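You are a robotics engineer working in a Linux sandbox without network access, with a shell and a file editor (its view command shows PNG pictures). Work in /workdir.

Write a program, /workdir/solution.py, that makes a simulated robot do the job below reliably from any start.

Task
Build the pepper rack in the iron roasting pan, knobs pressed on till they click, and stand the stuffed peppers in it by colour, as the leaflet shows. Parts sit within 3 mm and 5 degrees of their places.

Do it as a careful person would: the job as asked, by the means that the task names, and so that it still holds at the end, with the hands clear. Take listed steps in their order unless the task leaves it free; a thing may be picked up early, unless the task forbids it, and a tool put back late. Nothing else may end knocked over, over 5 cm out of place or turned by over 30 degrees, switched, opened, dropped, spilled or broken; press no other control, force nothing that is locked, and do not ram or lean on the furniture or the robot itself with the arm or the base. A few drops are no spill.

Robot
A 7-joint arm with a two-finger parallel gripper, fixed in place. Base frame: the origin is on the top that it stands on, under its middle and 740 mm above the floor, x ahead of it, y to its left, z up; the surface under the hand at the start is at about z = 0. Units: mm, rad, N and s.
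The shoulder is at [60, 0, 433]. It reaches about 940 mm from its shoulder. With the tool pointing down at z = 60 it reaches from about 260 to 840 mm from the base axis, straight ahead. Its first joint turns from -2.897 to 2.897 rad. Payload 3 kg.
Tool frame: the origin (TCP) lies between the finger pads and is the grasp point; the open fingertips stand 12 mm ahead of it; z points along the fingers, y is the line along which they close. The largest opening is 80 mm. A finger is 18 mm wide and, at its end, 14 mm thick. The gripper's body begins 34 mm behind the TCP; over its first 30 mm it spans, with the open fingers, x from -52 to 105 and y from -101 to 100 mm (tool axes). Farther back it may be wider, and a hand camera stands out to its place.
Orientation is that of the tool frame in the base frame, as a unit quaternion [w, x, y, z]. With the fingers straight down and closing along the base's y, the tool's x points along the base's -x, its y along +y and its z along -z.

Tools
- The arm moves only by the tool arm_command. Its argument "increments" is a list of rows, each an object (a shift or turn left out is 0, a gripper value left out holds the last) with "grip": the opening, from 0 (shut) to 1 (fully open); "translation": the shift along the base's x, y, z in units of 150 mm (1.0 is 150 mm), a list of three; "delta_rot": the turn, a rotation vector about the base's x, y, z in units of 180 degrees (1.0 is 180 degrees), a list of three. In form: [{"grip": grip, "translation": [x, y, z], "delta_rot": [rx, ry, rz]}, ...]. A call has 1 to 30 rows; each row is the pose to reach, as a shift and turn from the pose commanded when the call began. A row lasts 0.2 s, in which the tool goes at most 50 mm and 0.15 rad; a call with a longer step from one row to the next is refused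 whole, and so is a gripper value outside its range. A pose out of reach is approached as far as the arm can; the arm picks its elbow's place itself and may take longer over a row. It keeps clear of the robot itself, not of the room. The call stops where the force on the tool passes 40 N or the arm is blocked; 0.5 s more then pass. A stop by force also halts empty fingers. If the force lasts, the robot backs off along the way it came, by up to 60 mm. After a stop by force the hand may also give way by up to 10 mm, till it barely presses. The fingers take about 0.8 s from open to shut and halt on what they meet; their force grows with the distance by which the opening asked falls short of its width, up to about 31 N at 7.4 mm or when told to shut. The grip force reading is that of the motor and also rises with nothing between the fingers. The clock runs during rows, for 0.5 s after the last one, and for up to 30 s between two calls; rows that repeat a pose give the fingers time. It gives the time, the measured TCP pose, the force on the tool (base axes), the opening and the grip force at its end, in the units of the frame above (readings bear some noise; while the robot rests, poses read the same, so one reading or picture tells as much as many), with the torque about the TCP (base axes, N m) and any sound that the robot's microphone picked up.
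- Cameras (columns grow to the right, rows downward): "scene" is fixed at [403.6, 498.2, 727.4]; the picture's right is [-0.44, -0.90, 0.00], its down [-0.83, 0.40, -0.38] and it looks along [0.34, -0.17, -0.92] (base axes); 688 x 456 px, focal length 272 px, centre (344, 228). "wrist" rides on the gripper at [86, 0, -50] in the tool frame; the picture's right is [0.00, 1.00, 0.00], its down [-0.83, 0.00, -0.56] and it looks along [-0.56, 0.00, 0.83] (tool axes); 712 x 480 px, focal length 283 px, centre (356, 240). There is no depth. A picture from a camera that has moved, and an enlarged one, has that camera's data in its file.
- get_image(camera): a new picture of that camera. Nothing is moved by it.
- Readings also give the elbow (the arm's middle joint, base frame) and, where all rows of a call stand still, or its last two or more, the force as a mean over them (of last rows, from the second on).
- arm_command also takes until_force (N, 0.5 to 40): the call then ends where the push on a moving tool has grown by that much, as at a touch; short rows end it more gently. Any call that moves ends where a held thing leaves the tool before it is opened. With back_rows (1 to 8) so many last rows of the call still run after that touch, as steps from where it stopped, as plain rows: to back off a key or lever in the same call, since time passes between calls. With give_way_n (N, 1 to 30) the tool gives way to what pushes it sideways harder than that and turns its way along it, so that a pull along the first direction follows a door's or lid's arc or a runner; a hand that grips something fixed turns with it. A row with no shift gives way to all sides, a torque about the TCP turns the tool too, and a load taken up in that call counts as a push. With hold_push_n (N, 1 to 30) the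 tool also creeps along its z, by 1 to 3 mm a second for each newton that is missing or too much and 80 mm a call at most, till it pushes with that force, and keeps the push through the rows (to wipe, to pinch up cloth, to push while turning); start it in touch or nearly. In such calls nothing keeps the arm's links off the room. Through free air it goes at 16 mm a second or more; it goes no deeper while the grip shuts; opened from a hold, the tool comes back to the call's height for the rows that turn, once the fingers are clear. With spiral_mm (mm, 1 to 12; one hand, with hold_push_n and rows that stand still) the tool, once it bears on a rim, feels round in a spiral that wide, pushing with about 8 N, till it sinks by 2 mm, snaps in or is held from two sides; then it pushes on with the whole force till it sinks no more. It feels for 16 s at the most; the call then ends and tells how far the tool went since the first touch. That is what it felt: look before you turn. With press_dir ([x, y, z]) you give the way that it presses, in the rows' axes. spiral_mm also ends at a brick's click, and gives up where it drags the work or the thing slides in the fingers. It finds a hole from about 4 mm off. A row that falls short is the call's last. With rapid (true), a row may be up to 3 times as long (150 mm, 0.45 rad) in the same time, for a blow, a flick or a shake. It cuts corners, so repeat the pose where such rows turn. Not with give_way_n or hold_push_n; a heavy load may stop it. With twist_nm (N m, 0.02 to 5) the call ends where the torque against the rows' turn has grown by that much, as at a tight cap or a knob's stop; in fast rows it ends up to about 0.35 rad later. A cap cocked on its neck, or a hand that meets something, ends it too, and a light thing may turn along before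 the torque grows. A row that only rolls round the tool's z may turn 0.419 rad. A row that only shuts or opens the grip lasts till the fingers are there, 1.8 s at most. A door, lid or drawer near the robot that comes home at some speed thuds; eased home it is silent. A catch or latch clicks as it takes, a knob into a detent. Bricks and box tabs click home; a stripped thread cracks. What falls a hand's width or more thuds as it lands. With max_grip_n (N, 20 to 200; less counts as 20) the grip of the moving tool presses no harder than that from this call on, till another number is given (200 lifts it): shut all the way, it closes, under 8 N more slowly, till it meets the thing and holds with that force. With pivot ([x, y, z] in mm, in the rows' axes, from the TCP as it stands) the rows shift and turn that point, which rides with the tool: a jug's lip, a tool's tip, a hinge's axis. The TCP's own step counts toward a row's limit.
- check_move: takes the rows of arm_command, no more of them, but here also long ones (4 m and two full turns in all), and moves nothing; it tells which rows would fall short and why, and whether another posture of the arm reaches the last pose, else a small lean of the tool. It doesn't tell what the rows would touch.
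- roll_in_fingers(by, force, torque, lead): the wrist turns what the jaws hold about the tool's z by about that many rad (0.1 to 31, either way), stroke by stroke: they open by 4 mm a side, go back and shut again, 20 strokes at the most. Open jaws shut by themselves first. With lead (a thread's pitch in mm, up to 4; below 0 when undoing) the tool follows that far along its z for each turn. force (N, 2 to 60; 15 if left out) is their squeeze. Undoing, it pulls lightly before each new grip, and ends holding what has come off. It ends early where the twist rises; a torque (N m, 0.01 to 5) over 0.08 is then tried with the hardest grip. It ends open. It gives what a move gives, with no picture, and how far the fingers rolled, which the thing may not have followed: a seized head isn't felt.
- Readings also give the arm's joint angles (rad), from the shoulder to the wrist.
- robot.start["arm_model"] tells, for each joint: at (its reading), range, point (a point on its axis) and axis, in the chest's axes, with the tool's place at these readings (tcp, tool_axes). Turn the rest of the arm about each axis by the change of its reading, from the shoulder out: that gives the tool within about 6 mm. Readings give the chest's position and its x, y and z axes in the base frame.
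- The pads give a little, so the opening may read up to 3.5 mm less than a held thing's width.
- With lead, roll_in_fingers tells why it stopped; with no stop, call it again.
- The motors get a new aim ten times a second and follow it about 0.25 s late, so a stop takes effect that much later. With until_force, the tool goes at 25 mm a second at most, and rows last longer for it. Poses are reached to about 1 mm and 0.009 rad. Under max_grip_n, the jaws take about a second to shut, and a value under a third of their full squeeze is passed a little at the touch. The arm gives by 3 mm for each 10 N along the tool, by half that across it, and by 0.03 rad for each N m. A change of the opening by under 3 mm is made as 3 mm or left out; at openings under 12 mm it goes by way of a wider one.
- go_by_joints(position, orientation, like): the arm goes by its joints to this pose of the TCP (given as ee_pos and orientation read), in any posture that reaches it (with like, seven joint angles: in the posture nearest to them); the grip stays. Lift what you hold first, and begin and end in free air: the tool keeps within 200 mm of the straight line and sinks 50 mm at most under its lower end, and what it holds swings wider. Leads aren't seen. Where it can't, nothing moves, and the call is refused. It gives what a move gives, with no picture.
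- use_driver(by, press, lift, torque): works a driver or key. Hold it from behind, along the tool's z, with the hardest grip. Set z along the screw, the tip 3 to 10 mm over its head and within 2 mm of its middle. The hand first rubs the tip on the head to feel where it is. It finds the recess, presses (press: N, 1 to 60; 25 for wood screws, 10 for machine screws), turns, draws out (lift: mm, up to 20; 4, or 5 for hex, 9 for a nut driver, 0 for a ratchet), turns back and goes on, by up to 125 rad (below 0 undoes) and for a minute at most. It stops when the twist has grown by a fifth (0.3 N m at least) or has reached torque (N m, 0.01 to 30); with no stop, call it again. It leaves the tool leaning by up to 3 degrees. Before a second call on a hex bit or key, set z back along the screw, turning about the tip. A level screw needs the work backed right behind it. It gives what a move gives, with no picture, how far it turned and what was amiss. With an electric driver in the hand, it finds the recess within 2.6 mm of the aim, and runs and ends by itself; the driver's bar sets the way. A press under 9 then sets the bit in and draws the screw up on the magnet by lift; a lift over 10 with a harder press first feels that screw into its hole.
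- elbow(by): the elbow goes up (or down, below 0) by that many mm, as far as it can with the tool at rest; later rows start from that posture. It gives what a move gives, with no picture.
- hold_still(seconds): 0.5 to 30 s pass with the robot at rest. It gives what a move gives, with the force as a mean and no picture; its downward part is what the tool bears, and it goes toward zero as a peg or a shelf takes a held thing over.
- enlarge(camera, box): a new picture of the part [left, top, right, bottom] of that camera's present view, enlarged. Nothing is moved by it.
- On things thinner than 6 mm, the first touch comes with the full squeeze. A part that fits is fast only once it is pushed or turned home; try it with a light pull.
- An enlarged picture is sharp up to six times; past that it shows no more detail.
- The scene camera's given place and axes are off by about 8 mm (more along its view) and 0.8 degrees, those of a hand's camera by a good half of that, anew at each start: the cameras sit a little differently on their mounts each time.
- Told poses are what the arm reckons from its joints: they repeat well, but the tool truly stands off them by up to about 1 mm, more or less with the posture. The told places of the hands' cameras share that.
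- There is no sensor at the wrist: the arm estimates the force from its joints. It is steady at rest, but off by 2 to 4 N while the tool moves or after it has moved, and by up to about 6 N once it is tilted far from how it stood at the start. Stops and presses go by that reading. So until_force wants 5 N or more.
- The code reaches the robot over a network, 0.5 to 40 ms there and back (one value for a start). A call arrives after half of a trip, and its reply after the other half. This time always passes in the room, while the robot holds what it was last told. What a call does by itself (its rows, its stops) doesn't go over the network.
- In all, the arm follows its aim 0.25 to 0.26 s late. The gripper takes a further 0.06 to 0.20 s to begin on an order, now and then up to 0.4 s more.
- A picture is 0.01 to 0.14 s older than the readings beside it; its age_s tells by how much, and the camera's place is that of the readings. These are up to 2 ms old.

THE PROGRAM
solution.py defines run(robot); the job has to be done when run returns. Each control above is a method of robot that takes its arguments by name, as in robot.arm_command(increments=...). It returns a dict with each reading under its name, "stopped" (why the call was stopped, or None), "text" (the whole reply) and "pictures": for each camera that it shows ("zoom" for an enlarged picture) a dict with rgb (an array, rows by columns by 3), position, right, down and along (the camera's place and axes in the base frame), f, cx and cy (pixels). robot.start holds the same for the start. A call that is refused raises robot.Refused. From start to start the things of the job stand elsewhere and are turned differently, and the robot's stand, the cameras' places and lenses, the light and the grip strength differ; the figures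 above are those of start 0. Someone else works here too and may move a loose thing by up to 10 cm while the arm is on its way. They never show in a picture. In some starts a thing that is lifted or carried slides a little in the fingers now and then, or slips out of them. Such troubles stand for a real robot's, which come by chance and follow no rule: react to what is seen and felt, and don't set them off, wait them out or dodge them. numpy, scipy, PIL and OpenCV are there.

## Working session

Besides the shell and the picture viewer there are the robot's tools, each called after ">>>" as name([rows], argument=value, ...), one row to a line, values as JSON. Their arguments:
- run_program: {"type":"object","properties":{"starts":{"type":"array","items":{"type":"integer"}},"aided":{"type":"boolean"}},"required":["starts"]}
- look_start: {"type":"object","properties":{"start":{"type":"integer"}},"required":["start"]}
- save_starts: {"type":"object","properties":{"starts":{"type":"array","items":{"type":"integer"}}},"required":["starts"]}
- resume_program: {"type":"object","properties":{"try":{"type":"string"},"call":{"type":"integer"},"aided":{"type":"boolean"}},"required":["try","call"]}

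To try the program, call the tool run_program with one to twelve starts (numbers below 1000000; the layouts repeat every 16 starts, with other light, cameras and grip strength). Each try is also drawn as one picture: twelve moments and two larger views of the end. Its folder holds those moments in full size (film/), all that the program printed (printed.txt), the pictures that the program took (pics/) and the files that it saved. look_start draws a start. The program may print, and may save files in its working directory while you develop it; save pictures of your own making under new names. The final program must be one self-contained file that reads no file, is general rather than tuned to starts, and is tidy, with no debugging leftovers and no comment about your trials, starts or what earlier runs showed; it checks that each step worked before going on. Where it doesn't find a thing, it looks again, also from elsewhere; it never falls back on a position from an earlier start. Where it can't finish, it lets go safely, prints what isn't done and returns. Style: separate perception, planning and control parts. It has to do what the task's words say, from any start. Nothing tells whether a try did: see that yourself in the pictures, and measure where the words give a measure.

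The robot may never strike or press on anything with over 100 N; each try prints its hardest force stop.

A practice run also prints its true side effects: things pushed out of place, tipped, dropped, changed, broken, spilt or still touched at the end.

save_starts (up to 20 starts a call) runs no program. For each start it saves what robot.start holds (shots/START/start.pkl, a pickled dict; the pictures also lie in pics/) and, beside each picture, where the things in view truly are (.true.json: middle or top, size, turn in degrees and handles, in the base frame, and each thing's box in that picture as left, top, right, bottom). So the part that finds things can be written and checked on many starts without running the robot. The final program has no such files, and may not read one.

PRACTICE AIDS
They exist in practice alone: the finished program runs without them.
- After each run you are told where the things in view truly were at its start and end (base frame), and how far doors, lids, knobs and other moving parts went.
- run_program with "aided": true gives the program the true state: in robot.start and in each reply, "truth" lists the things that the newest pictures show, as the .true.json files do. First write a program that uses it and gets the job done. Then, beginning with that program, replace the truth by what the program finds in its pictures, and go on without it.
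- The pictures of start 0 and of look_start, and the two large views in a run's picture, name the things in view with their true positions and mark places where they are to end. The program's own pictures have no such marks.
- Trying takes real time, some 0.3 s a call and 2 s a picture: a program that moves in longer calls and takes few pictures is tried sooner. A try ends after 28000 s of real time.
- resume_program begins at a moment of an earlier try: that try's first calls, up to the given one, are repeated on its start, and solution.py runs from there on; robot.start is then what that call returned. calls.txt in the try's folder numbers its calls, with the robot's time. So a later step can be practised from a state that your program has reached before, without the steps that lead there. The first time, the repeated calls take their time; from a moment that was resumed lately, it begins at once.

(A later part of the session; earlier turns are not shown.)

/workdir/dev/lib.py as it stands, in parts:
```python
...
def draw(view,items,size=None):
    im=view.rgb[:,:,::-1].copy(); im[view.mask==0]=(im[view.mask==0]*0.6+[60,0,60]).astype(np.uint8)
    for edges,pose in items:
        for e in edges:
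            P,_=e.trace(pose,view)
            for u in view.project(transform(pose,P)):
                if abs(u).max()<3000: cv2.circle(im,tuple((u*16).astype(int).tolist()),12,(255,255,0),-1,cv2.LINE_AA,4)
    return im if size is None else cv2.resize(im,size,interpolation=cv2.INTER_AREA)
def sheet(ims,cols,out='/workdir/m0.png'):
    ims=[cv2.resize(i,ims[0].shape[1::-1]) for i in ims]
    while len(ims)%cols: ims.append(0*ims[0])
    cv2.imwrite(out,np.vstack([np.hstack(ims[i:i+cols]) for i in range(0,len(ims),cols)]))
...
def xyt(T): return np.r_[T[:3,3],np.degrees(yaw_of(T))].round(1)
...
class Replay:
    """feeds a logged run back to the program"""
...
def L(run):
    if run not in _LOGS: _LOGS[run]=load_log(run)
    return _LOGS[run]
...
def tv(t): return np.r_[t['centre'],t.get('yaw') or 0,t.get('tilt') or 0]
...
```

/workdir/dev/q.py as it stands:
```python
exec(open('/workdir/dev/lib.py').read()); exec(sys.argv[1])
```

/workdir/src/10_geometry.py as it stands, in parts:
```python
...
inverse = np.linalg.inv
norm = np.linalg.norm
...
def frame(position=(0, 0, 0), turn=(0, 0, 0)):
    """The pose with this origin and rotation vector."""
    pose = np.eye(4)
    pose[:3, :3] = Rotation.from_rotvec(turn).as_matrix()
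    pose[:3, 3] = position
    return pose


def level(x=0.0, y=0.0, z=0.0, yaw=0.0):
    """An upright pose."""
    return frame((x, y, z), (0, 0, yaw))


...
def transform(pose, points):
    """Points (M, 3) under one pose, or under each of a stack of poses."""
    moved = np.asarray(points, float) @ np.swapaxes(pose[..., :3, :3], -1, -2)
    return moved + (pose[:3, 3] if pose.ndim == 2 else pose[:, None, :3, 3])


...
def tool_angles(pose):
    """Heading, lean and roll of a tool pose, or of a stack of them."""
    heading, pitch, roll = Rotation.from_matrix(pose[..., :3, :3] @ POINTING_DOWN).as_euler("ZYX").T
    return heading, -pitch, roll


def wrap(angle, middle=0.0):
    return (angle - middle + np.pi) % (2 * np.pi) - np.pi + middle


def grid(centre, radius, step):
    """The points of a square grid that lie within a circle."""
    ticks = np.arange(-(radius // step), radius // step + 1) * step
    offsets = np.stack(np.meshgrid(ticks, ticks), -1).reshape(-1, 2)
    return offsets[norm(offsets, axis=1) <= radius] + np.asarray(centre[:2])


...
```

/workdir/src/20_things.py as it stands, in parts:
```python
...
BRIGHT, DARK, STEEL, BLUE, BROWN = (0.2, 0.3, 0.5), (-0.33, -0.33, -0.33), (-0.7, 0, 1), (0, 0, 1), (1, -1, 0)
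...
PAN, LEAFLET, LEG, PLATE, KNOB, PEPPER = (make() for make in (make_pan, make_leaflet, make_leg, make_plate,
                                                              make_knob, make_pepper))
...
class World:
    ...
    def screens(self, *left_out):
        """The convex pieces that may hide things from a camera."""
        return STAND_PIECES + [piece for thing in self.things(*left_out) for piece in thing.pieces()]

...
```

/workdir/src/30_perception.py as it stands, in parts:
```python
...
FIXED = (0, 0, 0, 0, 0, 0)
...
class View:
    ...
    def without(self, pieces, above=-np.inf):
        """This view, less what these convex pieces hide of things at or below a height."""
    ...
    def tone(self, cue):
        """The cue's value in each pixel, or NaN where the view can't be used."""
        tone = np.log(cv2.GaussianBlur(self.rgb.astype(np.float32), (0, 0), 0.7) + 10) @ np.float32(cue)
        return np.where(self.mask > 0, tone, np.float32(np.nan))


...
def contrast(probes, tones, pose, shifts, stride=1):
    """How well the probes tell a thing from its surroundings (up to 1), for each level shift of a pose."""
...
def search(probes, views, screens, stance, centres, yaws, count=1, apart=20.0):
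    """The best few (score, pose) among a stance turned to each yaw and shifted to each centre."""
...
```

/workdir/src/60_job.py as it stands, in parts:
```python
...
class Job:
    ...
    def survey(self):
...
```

View /workdir/m0.png

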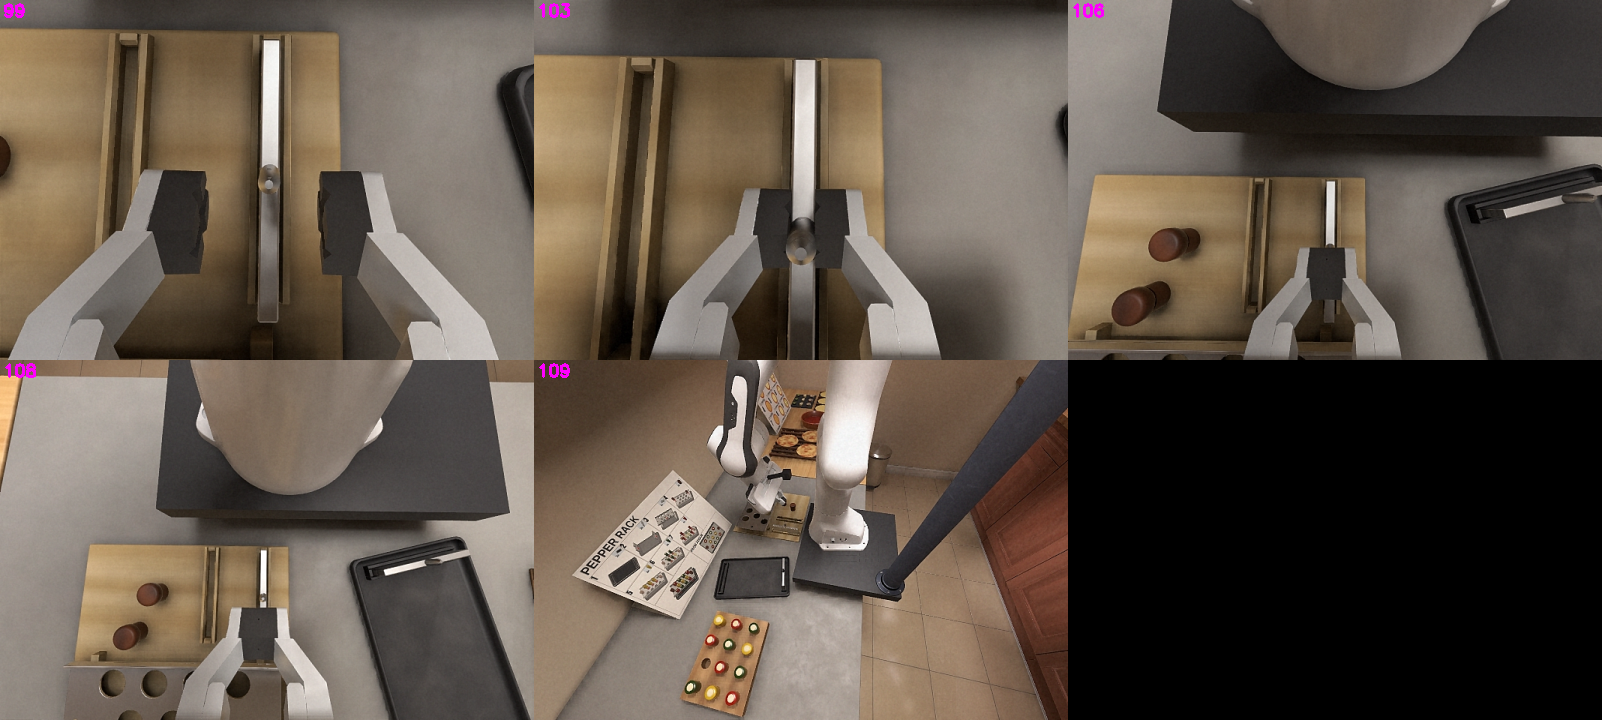

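View /workdir/m1.png

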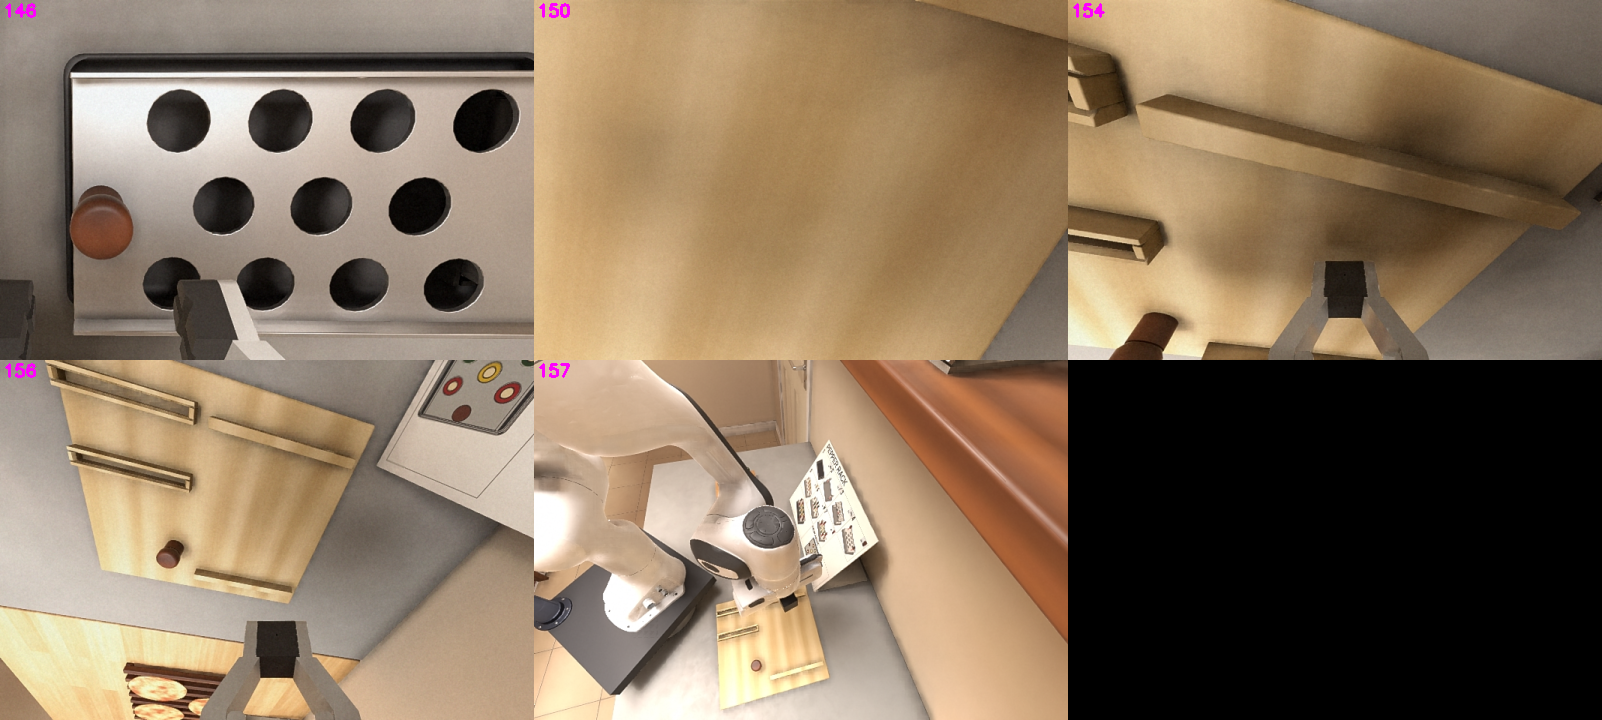

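```bash
cd /workdir; python dev/q.py "
print(L('015_start24')[0][2]['arm_model']['range'])
for i in (113,116,119,122,123): print(i,L('015_start24')[i][2]['joint angles'],L('015_start24')[i][2]['orientation'])
print(L('015_start24')[123][2]['text'][:300])
for i in (104,105): print(truth_at('015_start11',i,'leg'))
for i in range(55,78):
    t=truth_at('015_start1',i,'leg'); r=L('015_start1')[i][2]
    if t and 'ee_pos' in r:
        w,x,y,z=r['orientation']; T=frame(r['ee_pos'],Rotation.from_quat([x,y,z,w]).as_rotvec())
        t=min(t,key=lambda e:norm(e[1][:3]-T[:3,3]))[1]
        print(i,r['ee_pos'],np.degrees(tool_angles(T)).round(1),t,transform(inverse(T),np.array(t[:3])).round(1))
print(truth_at('015_start1',77,'pan'))
k=L('015_start22')[359][1]['increments']; print(k[-1]); print(L('015_start22')[357][2]['joint angles'])
pics('015_start1',[61,64,71,72,77,78],3)
pics('015_start12',[20,23,27,31,35,39],3,out='m1.png')
" | head -40; grep -n "see\|leg" runs/015_start24/out.txt | tail -5;  python dev/q.py "calls('015_start12',16,40)" | grep image
```

```text
[[-2.86234, 2.86234], [-1.72788, 1.72788], [-2.86234, 2.86234], [0.10472, 3.03687], [-2.86234, 2.86234], [-0.57596, 3.12414], [-3.64774, 2.07694]]
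113 [-0.138, 0.311, -0.419, 3.009, -0.131, 0.449, -0.182] [-0.304, 0.124, 0.944, 0.042]
116 [-0.234, 0.525, -0.278, 2.934, -0.042, 0.312, -0.216] [-0.306, 0.123, 0.943, 0.041]
119 [-0.278, 0.654, -0.222, 2.873, -0.019, 0.244, -0.209] [-0.308, 0.126, 0.942, 0.039]
122 [-0.241, 0.55, -0.267, 2.92, -0.035, 0.304, -0.209] [-0.308, 0.126, 0.942, 0.039]
123 [-0.215, 0.487, -0.302, 2.946, -0.049, 0.342, -0.208] [-0.308, 0.127, 0.942, 0.039]
time_s: 140.1
ee_pos: [164.8, -111.5, 69.3]
orientation: [-0.308, 0.127, 0.942, 0.039]
wrist_force: [1.6, -1.3, -1.0]
moment: [0.02, 0.23, -0.4]
gripper_width: 26.3
finger_force: 36.1
joint angles: [-0.215, 0.487, -0.302, 2.946, -0.049, 0.342, -0.208]
elbow: [267.2, -70.1, 676.2]
out of reach, appro
[('rack leg', [235.0, -25.0, 61.0, -90.0, 0.0]), ('rack leg', [193.0, 174.0, 35.0, 14.0, 0.0])]
[('rack leg', [235.0, -25.0, 38.0, -90.0, 0.0]), ('rack leg', [193.0, 174.0, 35.0, 14.0, 0.0])]
56 [64.7, -269.0, 92.0] [-90.3 -29.9  -0.2] [64.0, -269.0, 38.0, -135.0, 0.0] [-26.9  -0.6  46.8]
57 [64.7, -269.0, 92.1] [-90.3 -29.9  -0.2] [64.0, -269.0, 38.0, -135.0, 0.0] [-27.   -0.6  46.9]
58 [64.6, -269.1, 92.1] [-90.7 -30.4   0.2] [64.0, -269.0, 38.0, -135.0, 0.0] [-27.3  -0.8  46.7]
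59 [64.1, -268.1, 64.1] [-90.7 -30.4   0.2] [64.0, -269.0, 38.0, -135.0, 0.0] [-14.   -0.2  22.1]
60 [64.1, -268.1, 64.1] [-90.7 -30.4   0.2] [64.0, -269.0, 38.0, -135.0, 0.0] [-14.   -0.2  22.1]
62 [64.4, -268.0, 88.4] [-90.7 -30.4   0.2] [64.0, -269.0, 62.0, -135.0, 0.0] [-14.2  -0.5  22.3]
63 [64.2, -268.4, 133.6] [-90.7 -30.4   0.2] [64.0, -270.0, 108.0, -135.0, 0.0] [-14.3  -0.3  21.3]
66 [283.2, -201.9, 133.2] [-91.5 -30.2   0.1] [284.0, -203.0, 106.0, -132.0, 0.0] [-14.6   0.8  23. ]
67 [282.8, -202.3, 133.6] [-91.6 -30.1   0.1] [283.0, -204.0, 106.0, -132.0, 0.0] [-15.3   0.2  23. ]
69 [361.2, -17.7, 131.2] [-92.3 -30.1  -0. ] [362.0, -19.0, 103.0, -132.0, 0.0] [-15.2   0.9  23.8]
70 [361.9, -16.8, 131.2] [-92.2 -30.1   0. ] [362.0, -18.0, 104.0, -132.0, 0.0] [-14.7   0.1  22.9]
73 [360.4, -15.7, 89.0] [-92.6 -30.4   0.3] [361.0, -17.0, 61.0, -133.0, 0.0] [-15.2   0.5  23.5]
74 [360.3, -15.7, 89.1] [-92.6 -30.5   0.3] [361.0, -17.0, 62.0, -133.0, 0.0] [-14.9   0.6  22.7]
75 [361.3, -16.0, 88.9] [-92.6 -30.5   0.3] [362.0, -17.0, 61.0, -133.0, 0.0] [-15.    0.6  23.5]
76 [361.5, -15.9, 77.6] [-92.6 -30.4   0.3] [362.0, -17.0, 50.0, -132.0, 0.0] [-14.9   0.4  23.3]
[('iron roasting pan', [278.0, -95.0, 10.0, -137.0, 0.0])]
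{'translation': [2.434178577104087, 1.4348831891565912, 0.031333333333333255], 'delta_rot': [0.2079598155546533, -0.015307255884192765, -0.6013866791203022]}
[0.471, 0.312, -0.112, 2.573, 0.134, 0.26, 0.902]
30:[86]  see pan 0.99 108 [-0.2  0.2] -0.02
33:[90]  see plate 0.96 164 [0.1 0.1] 0.01
37:[103]  see pan 0.88 66 [0.9 0.8] 0.02
39:[111]  see pan 0.86 207 [-0.5 -0.2] 0.05
42:[115]  see knob 1.0 19 [0.6 0.5] 0.0
16 get_image
27 get_image
30 get_image
33 get_image
36 get_image
39 get_image
```

View /workdir/m0.png

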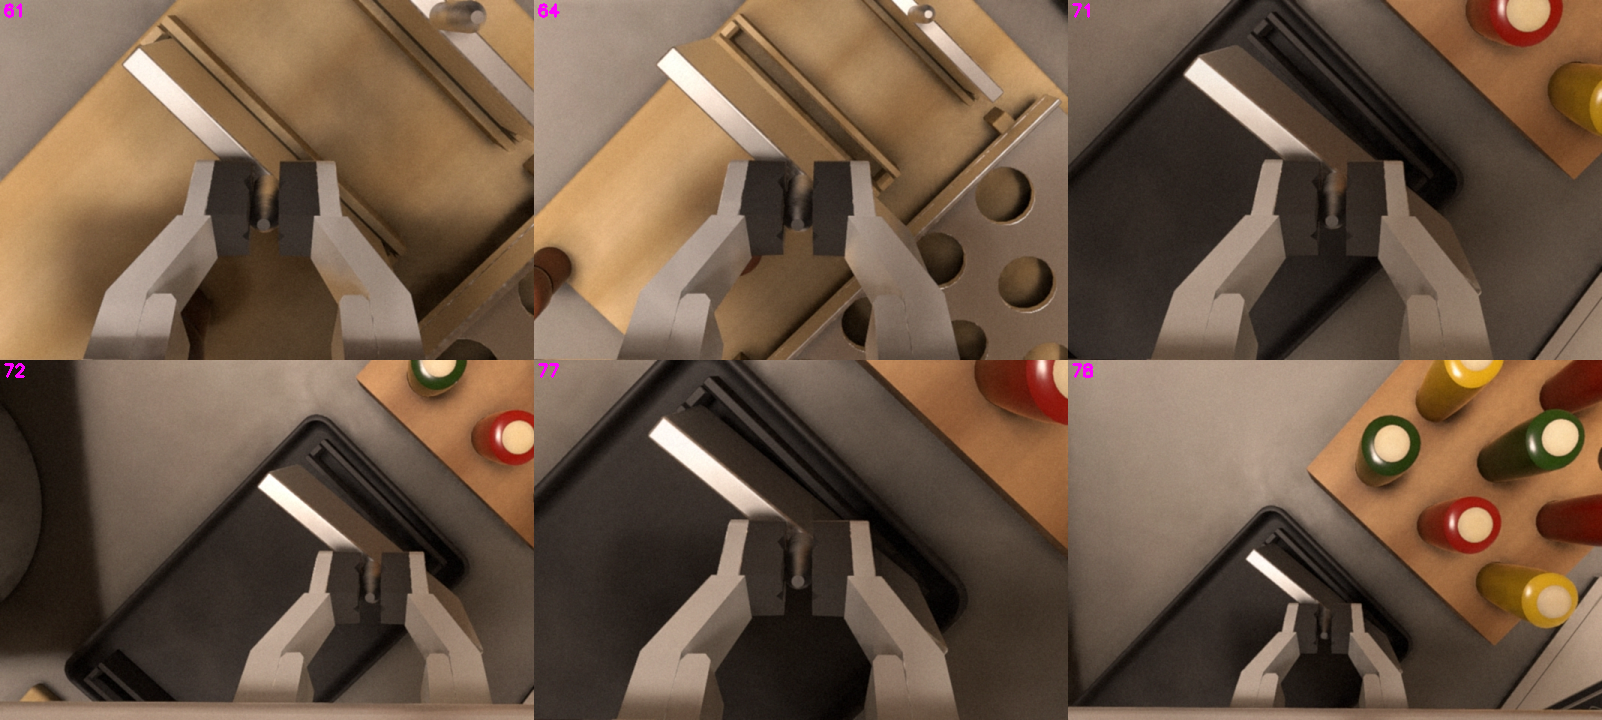

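View /workdir/m1.png

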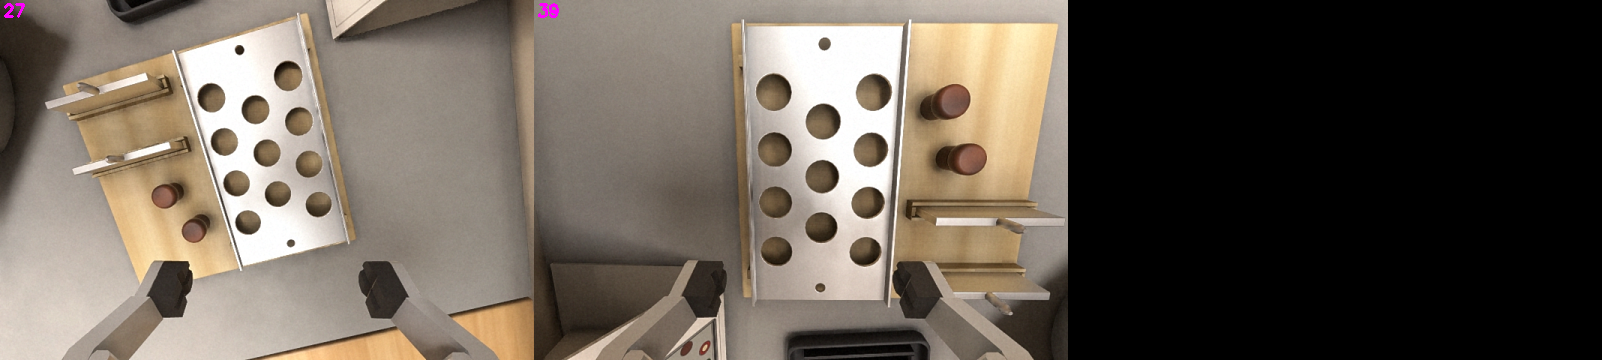

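```bash
cd /workdir; cat > dev/r1.py <<'EOF'
exec(open('/workdir/dev/lib.py').read())
LOG=[]
for run in sys.argv[1:]:
    r=Replay(run); job=Job(r)
    old=find
    def find(kind,views,world,centre,radius,count=1,mount_freedom=FIXED):
        if kind is KNOB:
            print('leaflet',xyt(world.leaflet.pose),[ (t.name,xyt(t.pose)) for t in world.loose])
            for v in views:
                t=v.without(world.screens(),35).tone(BROWN)
                print([round(float(contrast(KNOB.probes,[(v,t)],level(z=8),np.array([c]))[0]),2) for c in ([45,-323],[25,-371],[105,-224],[65,-259],[70,-265])])
            sheet([draw(v.without(world.screens(),35),[]) for v in views],3)
            print([(round(s,2),xyt(p)) for s,p in search(KNOB.probes,views,world.screens(),level(z=8),grid(centre,radius,5.2),[0.],8)])
            raise EndOfLog
        return old(kind,views,world,centre,radius,count,mount_freedom)
    try: job.survey()
    except EndOfLog as e: print(e)
    find=old
EOF
python dev/r1.py 015_start2 015_start12 2>&1 | grep -v "^pan\|^ mount\|^plate\|^calib" | head -40
```

```text
leaflet [(0.43, 0.69, 566, -128), (0.15, 0.25, 581, 47), (0.24, 0.4, 684, -10), (0.2, 0.34, 486, -32)]
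leg [(0.74, 0.92, 218, -113), (0.65, 0.82, 166, -159), (0.28, 0.41, 284, -103), (0.42, 0.64, 150, -141), (0.44, 0.72, 230, -127)]
leaflet [ 565.8 -127.8    0.  -135. ] [('plate', array([ 238.5, -294.6,   22. ,   41.3])), ('leg', array([ 218.2, -113. ,    8. ,   41. ])), ('leg', array([ 165.6, -158.9,    8. ,   41.4]))]
[0.0, -0.04, 0.47, 0.06, 0.02]
[-0.2, -0.0, 0.44, 0.14, 0.01]
[0.0, -0.0, 0.47, 0.19, 0.18]
[0.0, 0.0, 0.53, 0.01, -0.04]
[0.07, 0.0, 0.48, 0.13, 0.15]
[(np.float64(0.77), array([ 108.5, -227. ,    8. ,    0. ])), (np.float64(0.71), array([ 191.7, -279. ,    8. ,    0. ])), (np.float64(0.7), array([ 155.3, -310.2,    8. ,    0. ])), (np.float64(0.69), array([ 274.9, -263.4,    8. ,    0. ])), (np.float64(0.69), array([ 228.1, -247.8,    8. ,    0. ])), (np.float64(0.69), array([ 316.5, -279. ,    8. ,    0. ])), (np.float64(0.68), array([ 238.5, -294.6,    8. ,    0. ])), (np.float64(0.67), array([  51.3, -305. ,    8. ,    0. ]))]

leaflet [(0.46, 0.66, 446, -257), (0.45, 0.66, 446, -257), (0.27, 0.44, 408, -186), (0.24, 0.39, 381, -216)]
leg [(0.76, 0.94, 114, -220), (0.75, 0.93, 65, -269), (0.48, 0.72, 80, -285), (0.52, 0.79, 49, -253), (0.47, 0.77, 98, -204)]
leaflet [ 446.4 -257.4    0.  -136. ] [('plate', array([ 145.5, -400.2,   22. ,   44.8])), ('leg', array([ 114.2, -220.2,    8. ,   44.7])), ('leg', array([  64.8, -269.3,    8. ,   44.9]))]
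[0.59, 0.5, 0.11, -0.05, -0.01]
[0.54, 0.54, 0.0, 0.0, 0.0]
[0.63, 0.49, 0.1, -0.03, -0.08]
[0.53, 0.49, -0.13, 0.0, 0.02]
[0.63, 0.5, -0.11, -0.0, -0.01]
[(np.float64(0.81), array([  46.7, -327.4,    8. ,    0. ])), (np.float64(0.73), array([  98.7, -384.6,    8. ,    0. ])), (np.float64(0.7), array([ 166.3, -317. ,    8. ,    0. ])), (np.float64(0.69), array([ 176.7, -363.8,    8. ,    0. ])), (np.float64(0.69), array([ 135.1, -353.4,    8. ,    0. ])), (np.float64(0.67), array([ 109.1, -431.4,    8. ,    0. ])), (np.float64(0.66), array([  20.7, -374.2,    8. ,    0. ])), (np.float64(0.66), array([  67.5, -421. ,    8. ,    0. ]))]
```

```bash
cd /workdir; cat >> dev/lib.py <<'EOF'
TRUE_NAME={'leg':'rack leg','plate':'holed plate','knob':'wooden knob','pepper':'stuffed pepper','pan':'iron roasting pan'}
CENTRE_Z={'leg':30,'plate':6.5,'knob':16,'pepper':35,'pan':10}
def pose_of(r):
    w,x,y,z=r['orientation']; return frame(r['ee_pos'],Rotation.from_quat([x,y,z,w]).as_rotvec())
def carries(run):
    """for each spell in which something is held: rows of (call, part centre in a level frame at the TCP, yaw from heading, tilt)"""
    out=[]; cur=None
    for i,(n,k,r) in enumerate(L(run)):
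        if 'ee_pos' not in r: continue
        if r['finger_force']>8 and r['gripper_width']>3:
            T=pose_of(r); ts=[t for t in r.get('truth') or [] if t['name'] in list(TRUE_NAME.values())[:4]]
            if not ts: continue
            t=min(ts,key=lambda t:norm(tv(t)[:3]-T[:3,3]+[0,0,15])); p=tv(t)
            if norm(p[:3]-T[:3,3])>45: continue
            h=tool_angles(T)[0]; loc=transform(inverse(level(*T[:3,3],h)),p[:3])
            if cur is None: cur=(t['name'],[]); out.append(cur)
            cur[1].append(np.r_[i,loc,np.degrees(wrap(np.radians(p[3])-h)),p[4],r['gripper_width']])
        elif r['finger_force']<4 or r['gripper_width']<3: cur=None
    return [(n,np.array(a)) for n,a in out]
def slides(run,lim=1.9):
    for n,a in carries(run):
        d=a[:,1:]-a[0,1:]; d[:,3]=(d[:,3]+90)%180-90
        if n in('stuffed pepper','wooden knob'): d[:,3]=0
        big=(np.abs(d[:,:3]).max(1)>lim+0.5)|(np.abs(d[:,3:5]).max(1)>lim+0.2)
        if big.any(): j=big.argmax(); print(' ',run,n,'calls',int(a[0,0]),int(a[j-1,0]),int(a[j,0]),int(a[-1,0]),'first',d[j].round(1),'last',d[-1].round(1))
EOF
python dev/q.py "
import os
for run in sorted(os.listdir('runs')):
    if run[:3] in('013','014','015'): print(run,len(carries(run))); slides(run)
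" | head -60
```

```text
013_start15 0
014_start0 11
  014_start0 stuffed pepper calls 195 206 207 207 first [-1.1  0.8 12.   0.  -1.   0. ] last [-1.1  0.8 12.   0.  -1.   0. ]
014_start1 0
014_start10 16
  014_start10 stuffed pepper calls 197 208 209 209 first [-0.3 -1.1 12.1  0.  -1.   0. ] last [-0.3 -1.1 12.1  0.  -1.   0. ]
014_start15 16
  014_start15 stuffed pepper calls 197 208 209 209 first [-1.2 -0.5 12.6  0.   0.  -0.1] last [-1.2 -0.5 12.6  0.   0.  -0.1]
014_start3 11
  014_start3 stuffed pepper calls 197 208 209 209 first [-1.7 -0.5 12.2  0.   0.   0. ] last [-1.7 -0.5 12.2  0.   0.   0. ]
014_start5 5
015_start1 1
  015_start1 rack leg calls 60 63 66 79 first [ 0.2  0.9 -1.1  3.8  0.   0. ] last [-0.   0.5 -1.3  4.9  0.   0. ]
015_start11 3
015_start12 4
015_start14 16
  015_start14 stuffed pepper calls 221 230 231 231 first [-0.6  1.2 12.1  0.   0.   0. ] last [-0.6  1.2 12.1  0.   0.   0. ]
015_start2 0
015_start22 11
  015_start22 stuffed pepper calls 180 190 191 191 first [-0.1 -0.1 11.7  0.   0.   0. ] last [-0.1 -0.1 11.7  0.   0.   0. ]
015_start24 3
015_start7 16
  015_start7 stuffed pepper calls 209 220 221 221 first [-0.1 -0.6 11.9  0.   0.   0. ] last [-0.1 -0.6 11.9  0.   0.   0. ]
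```

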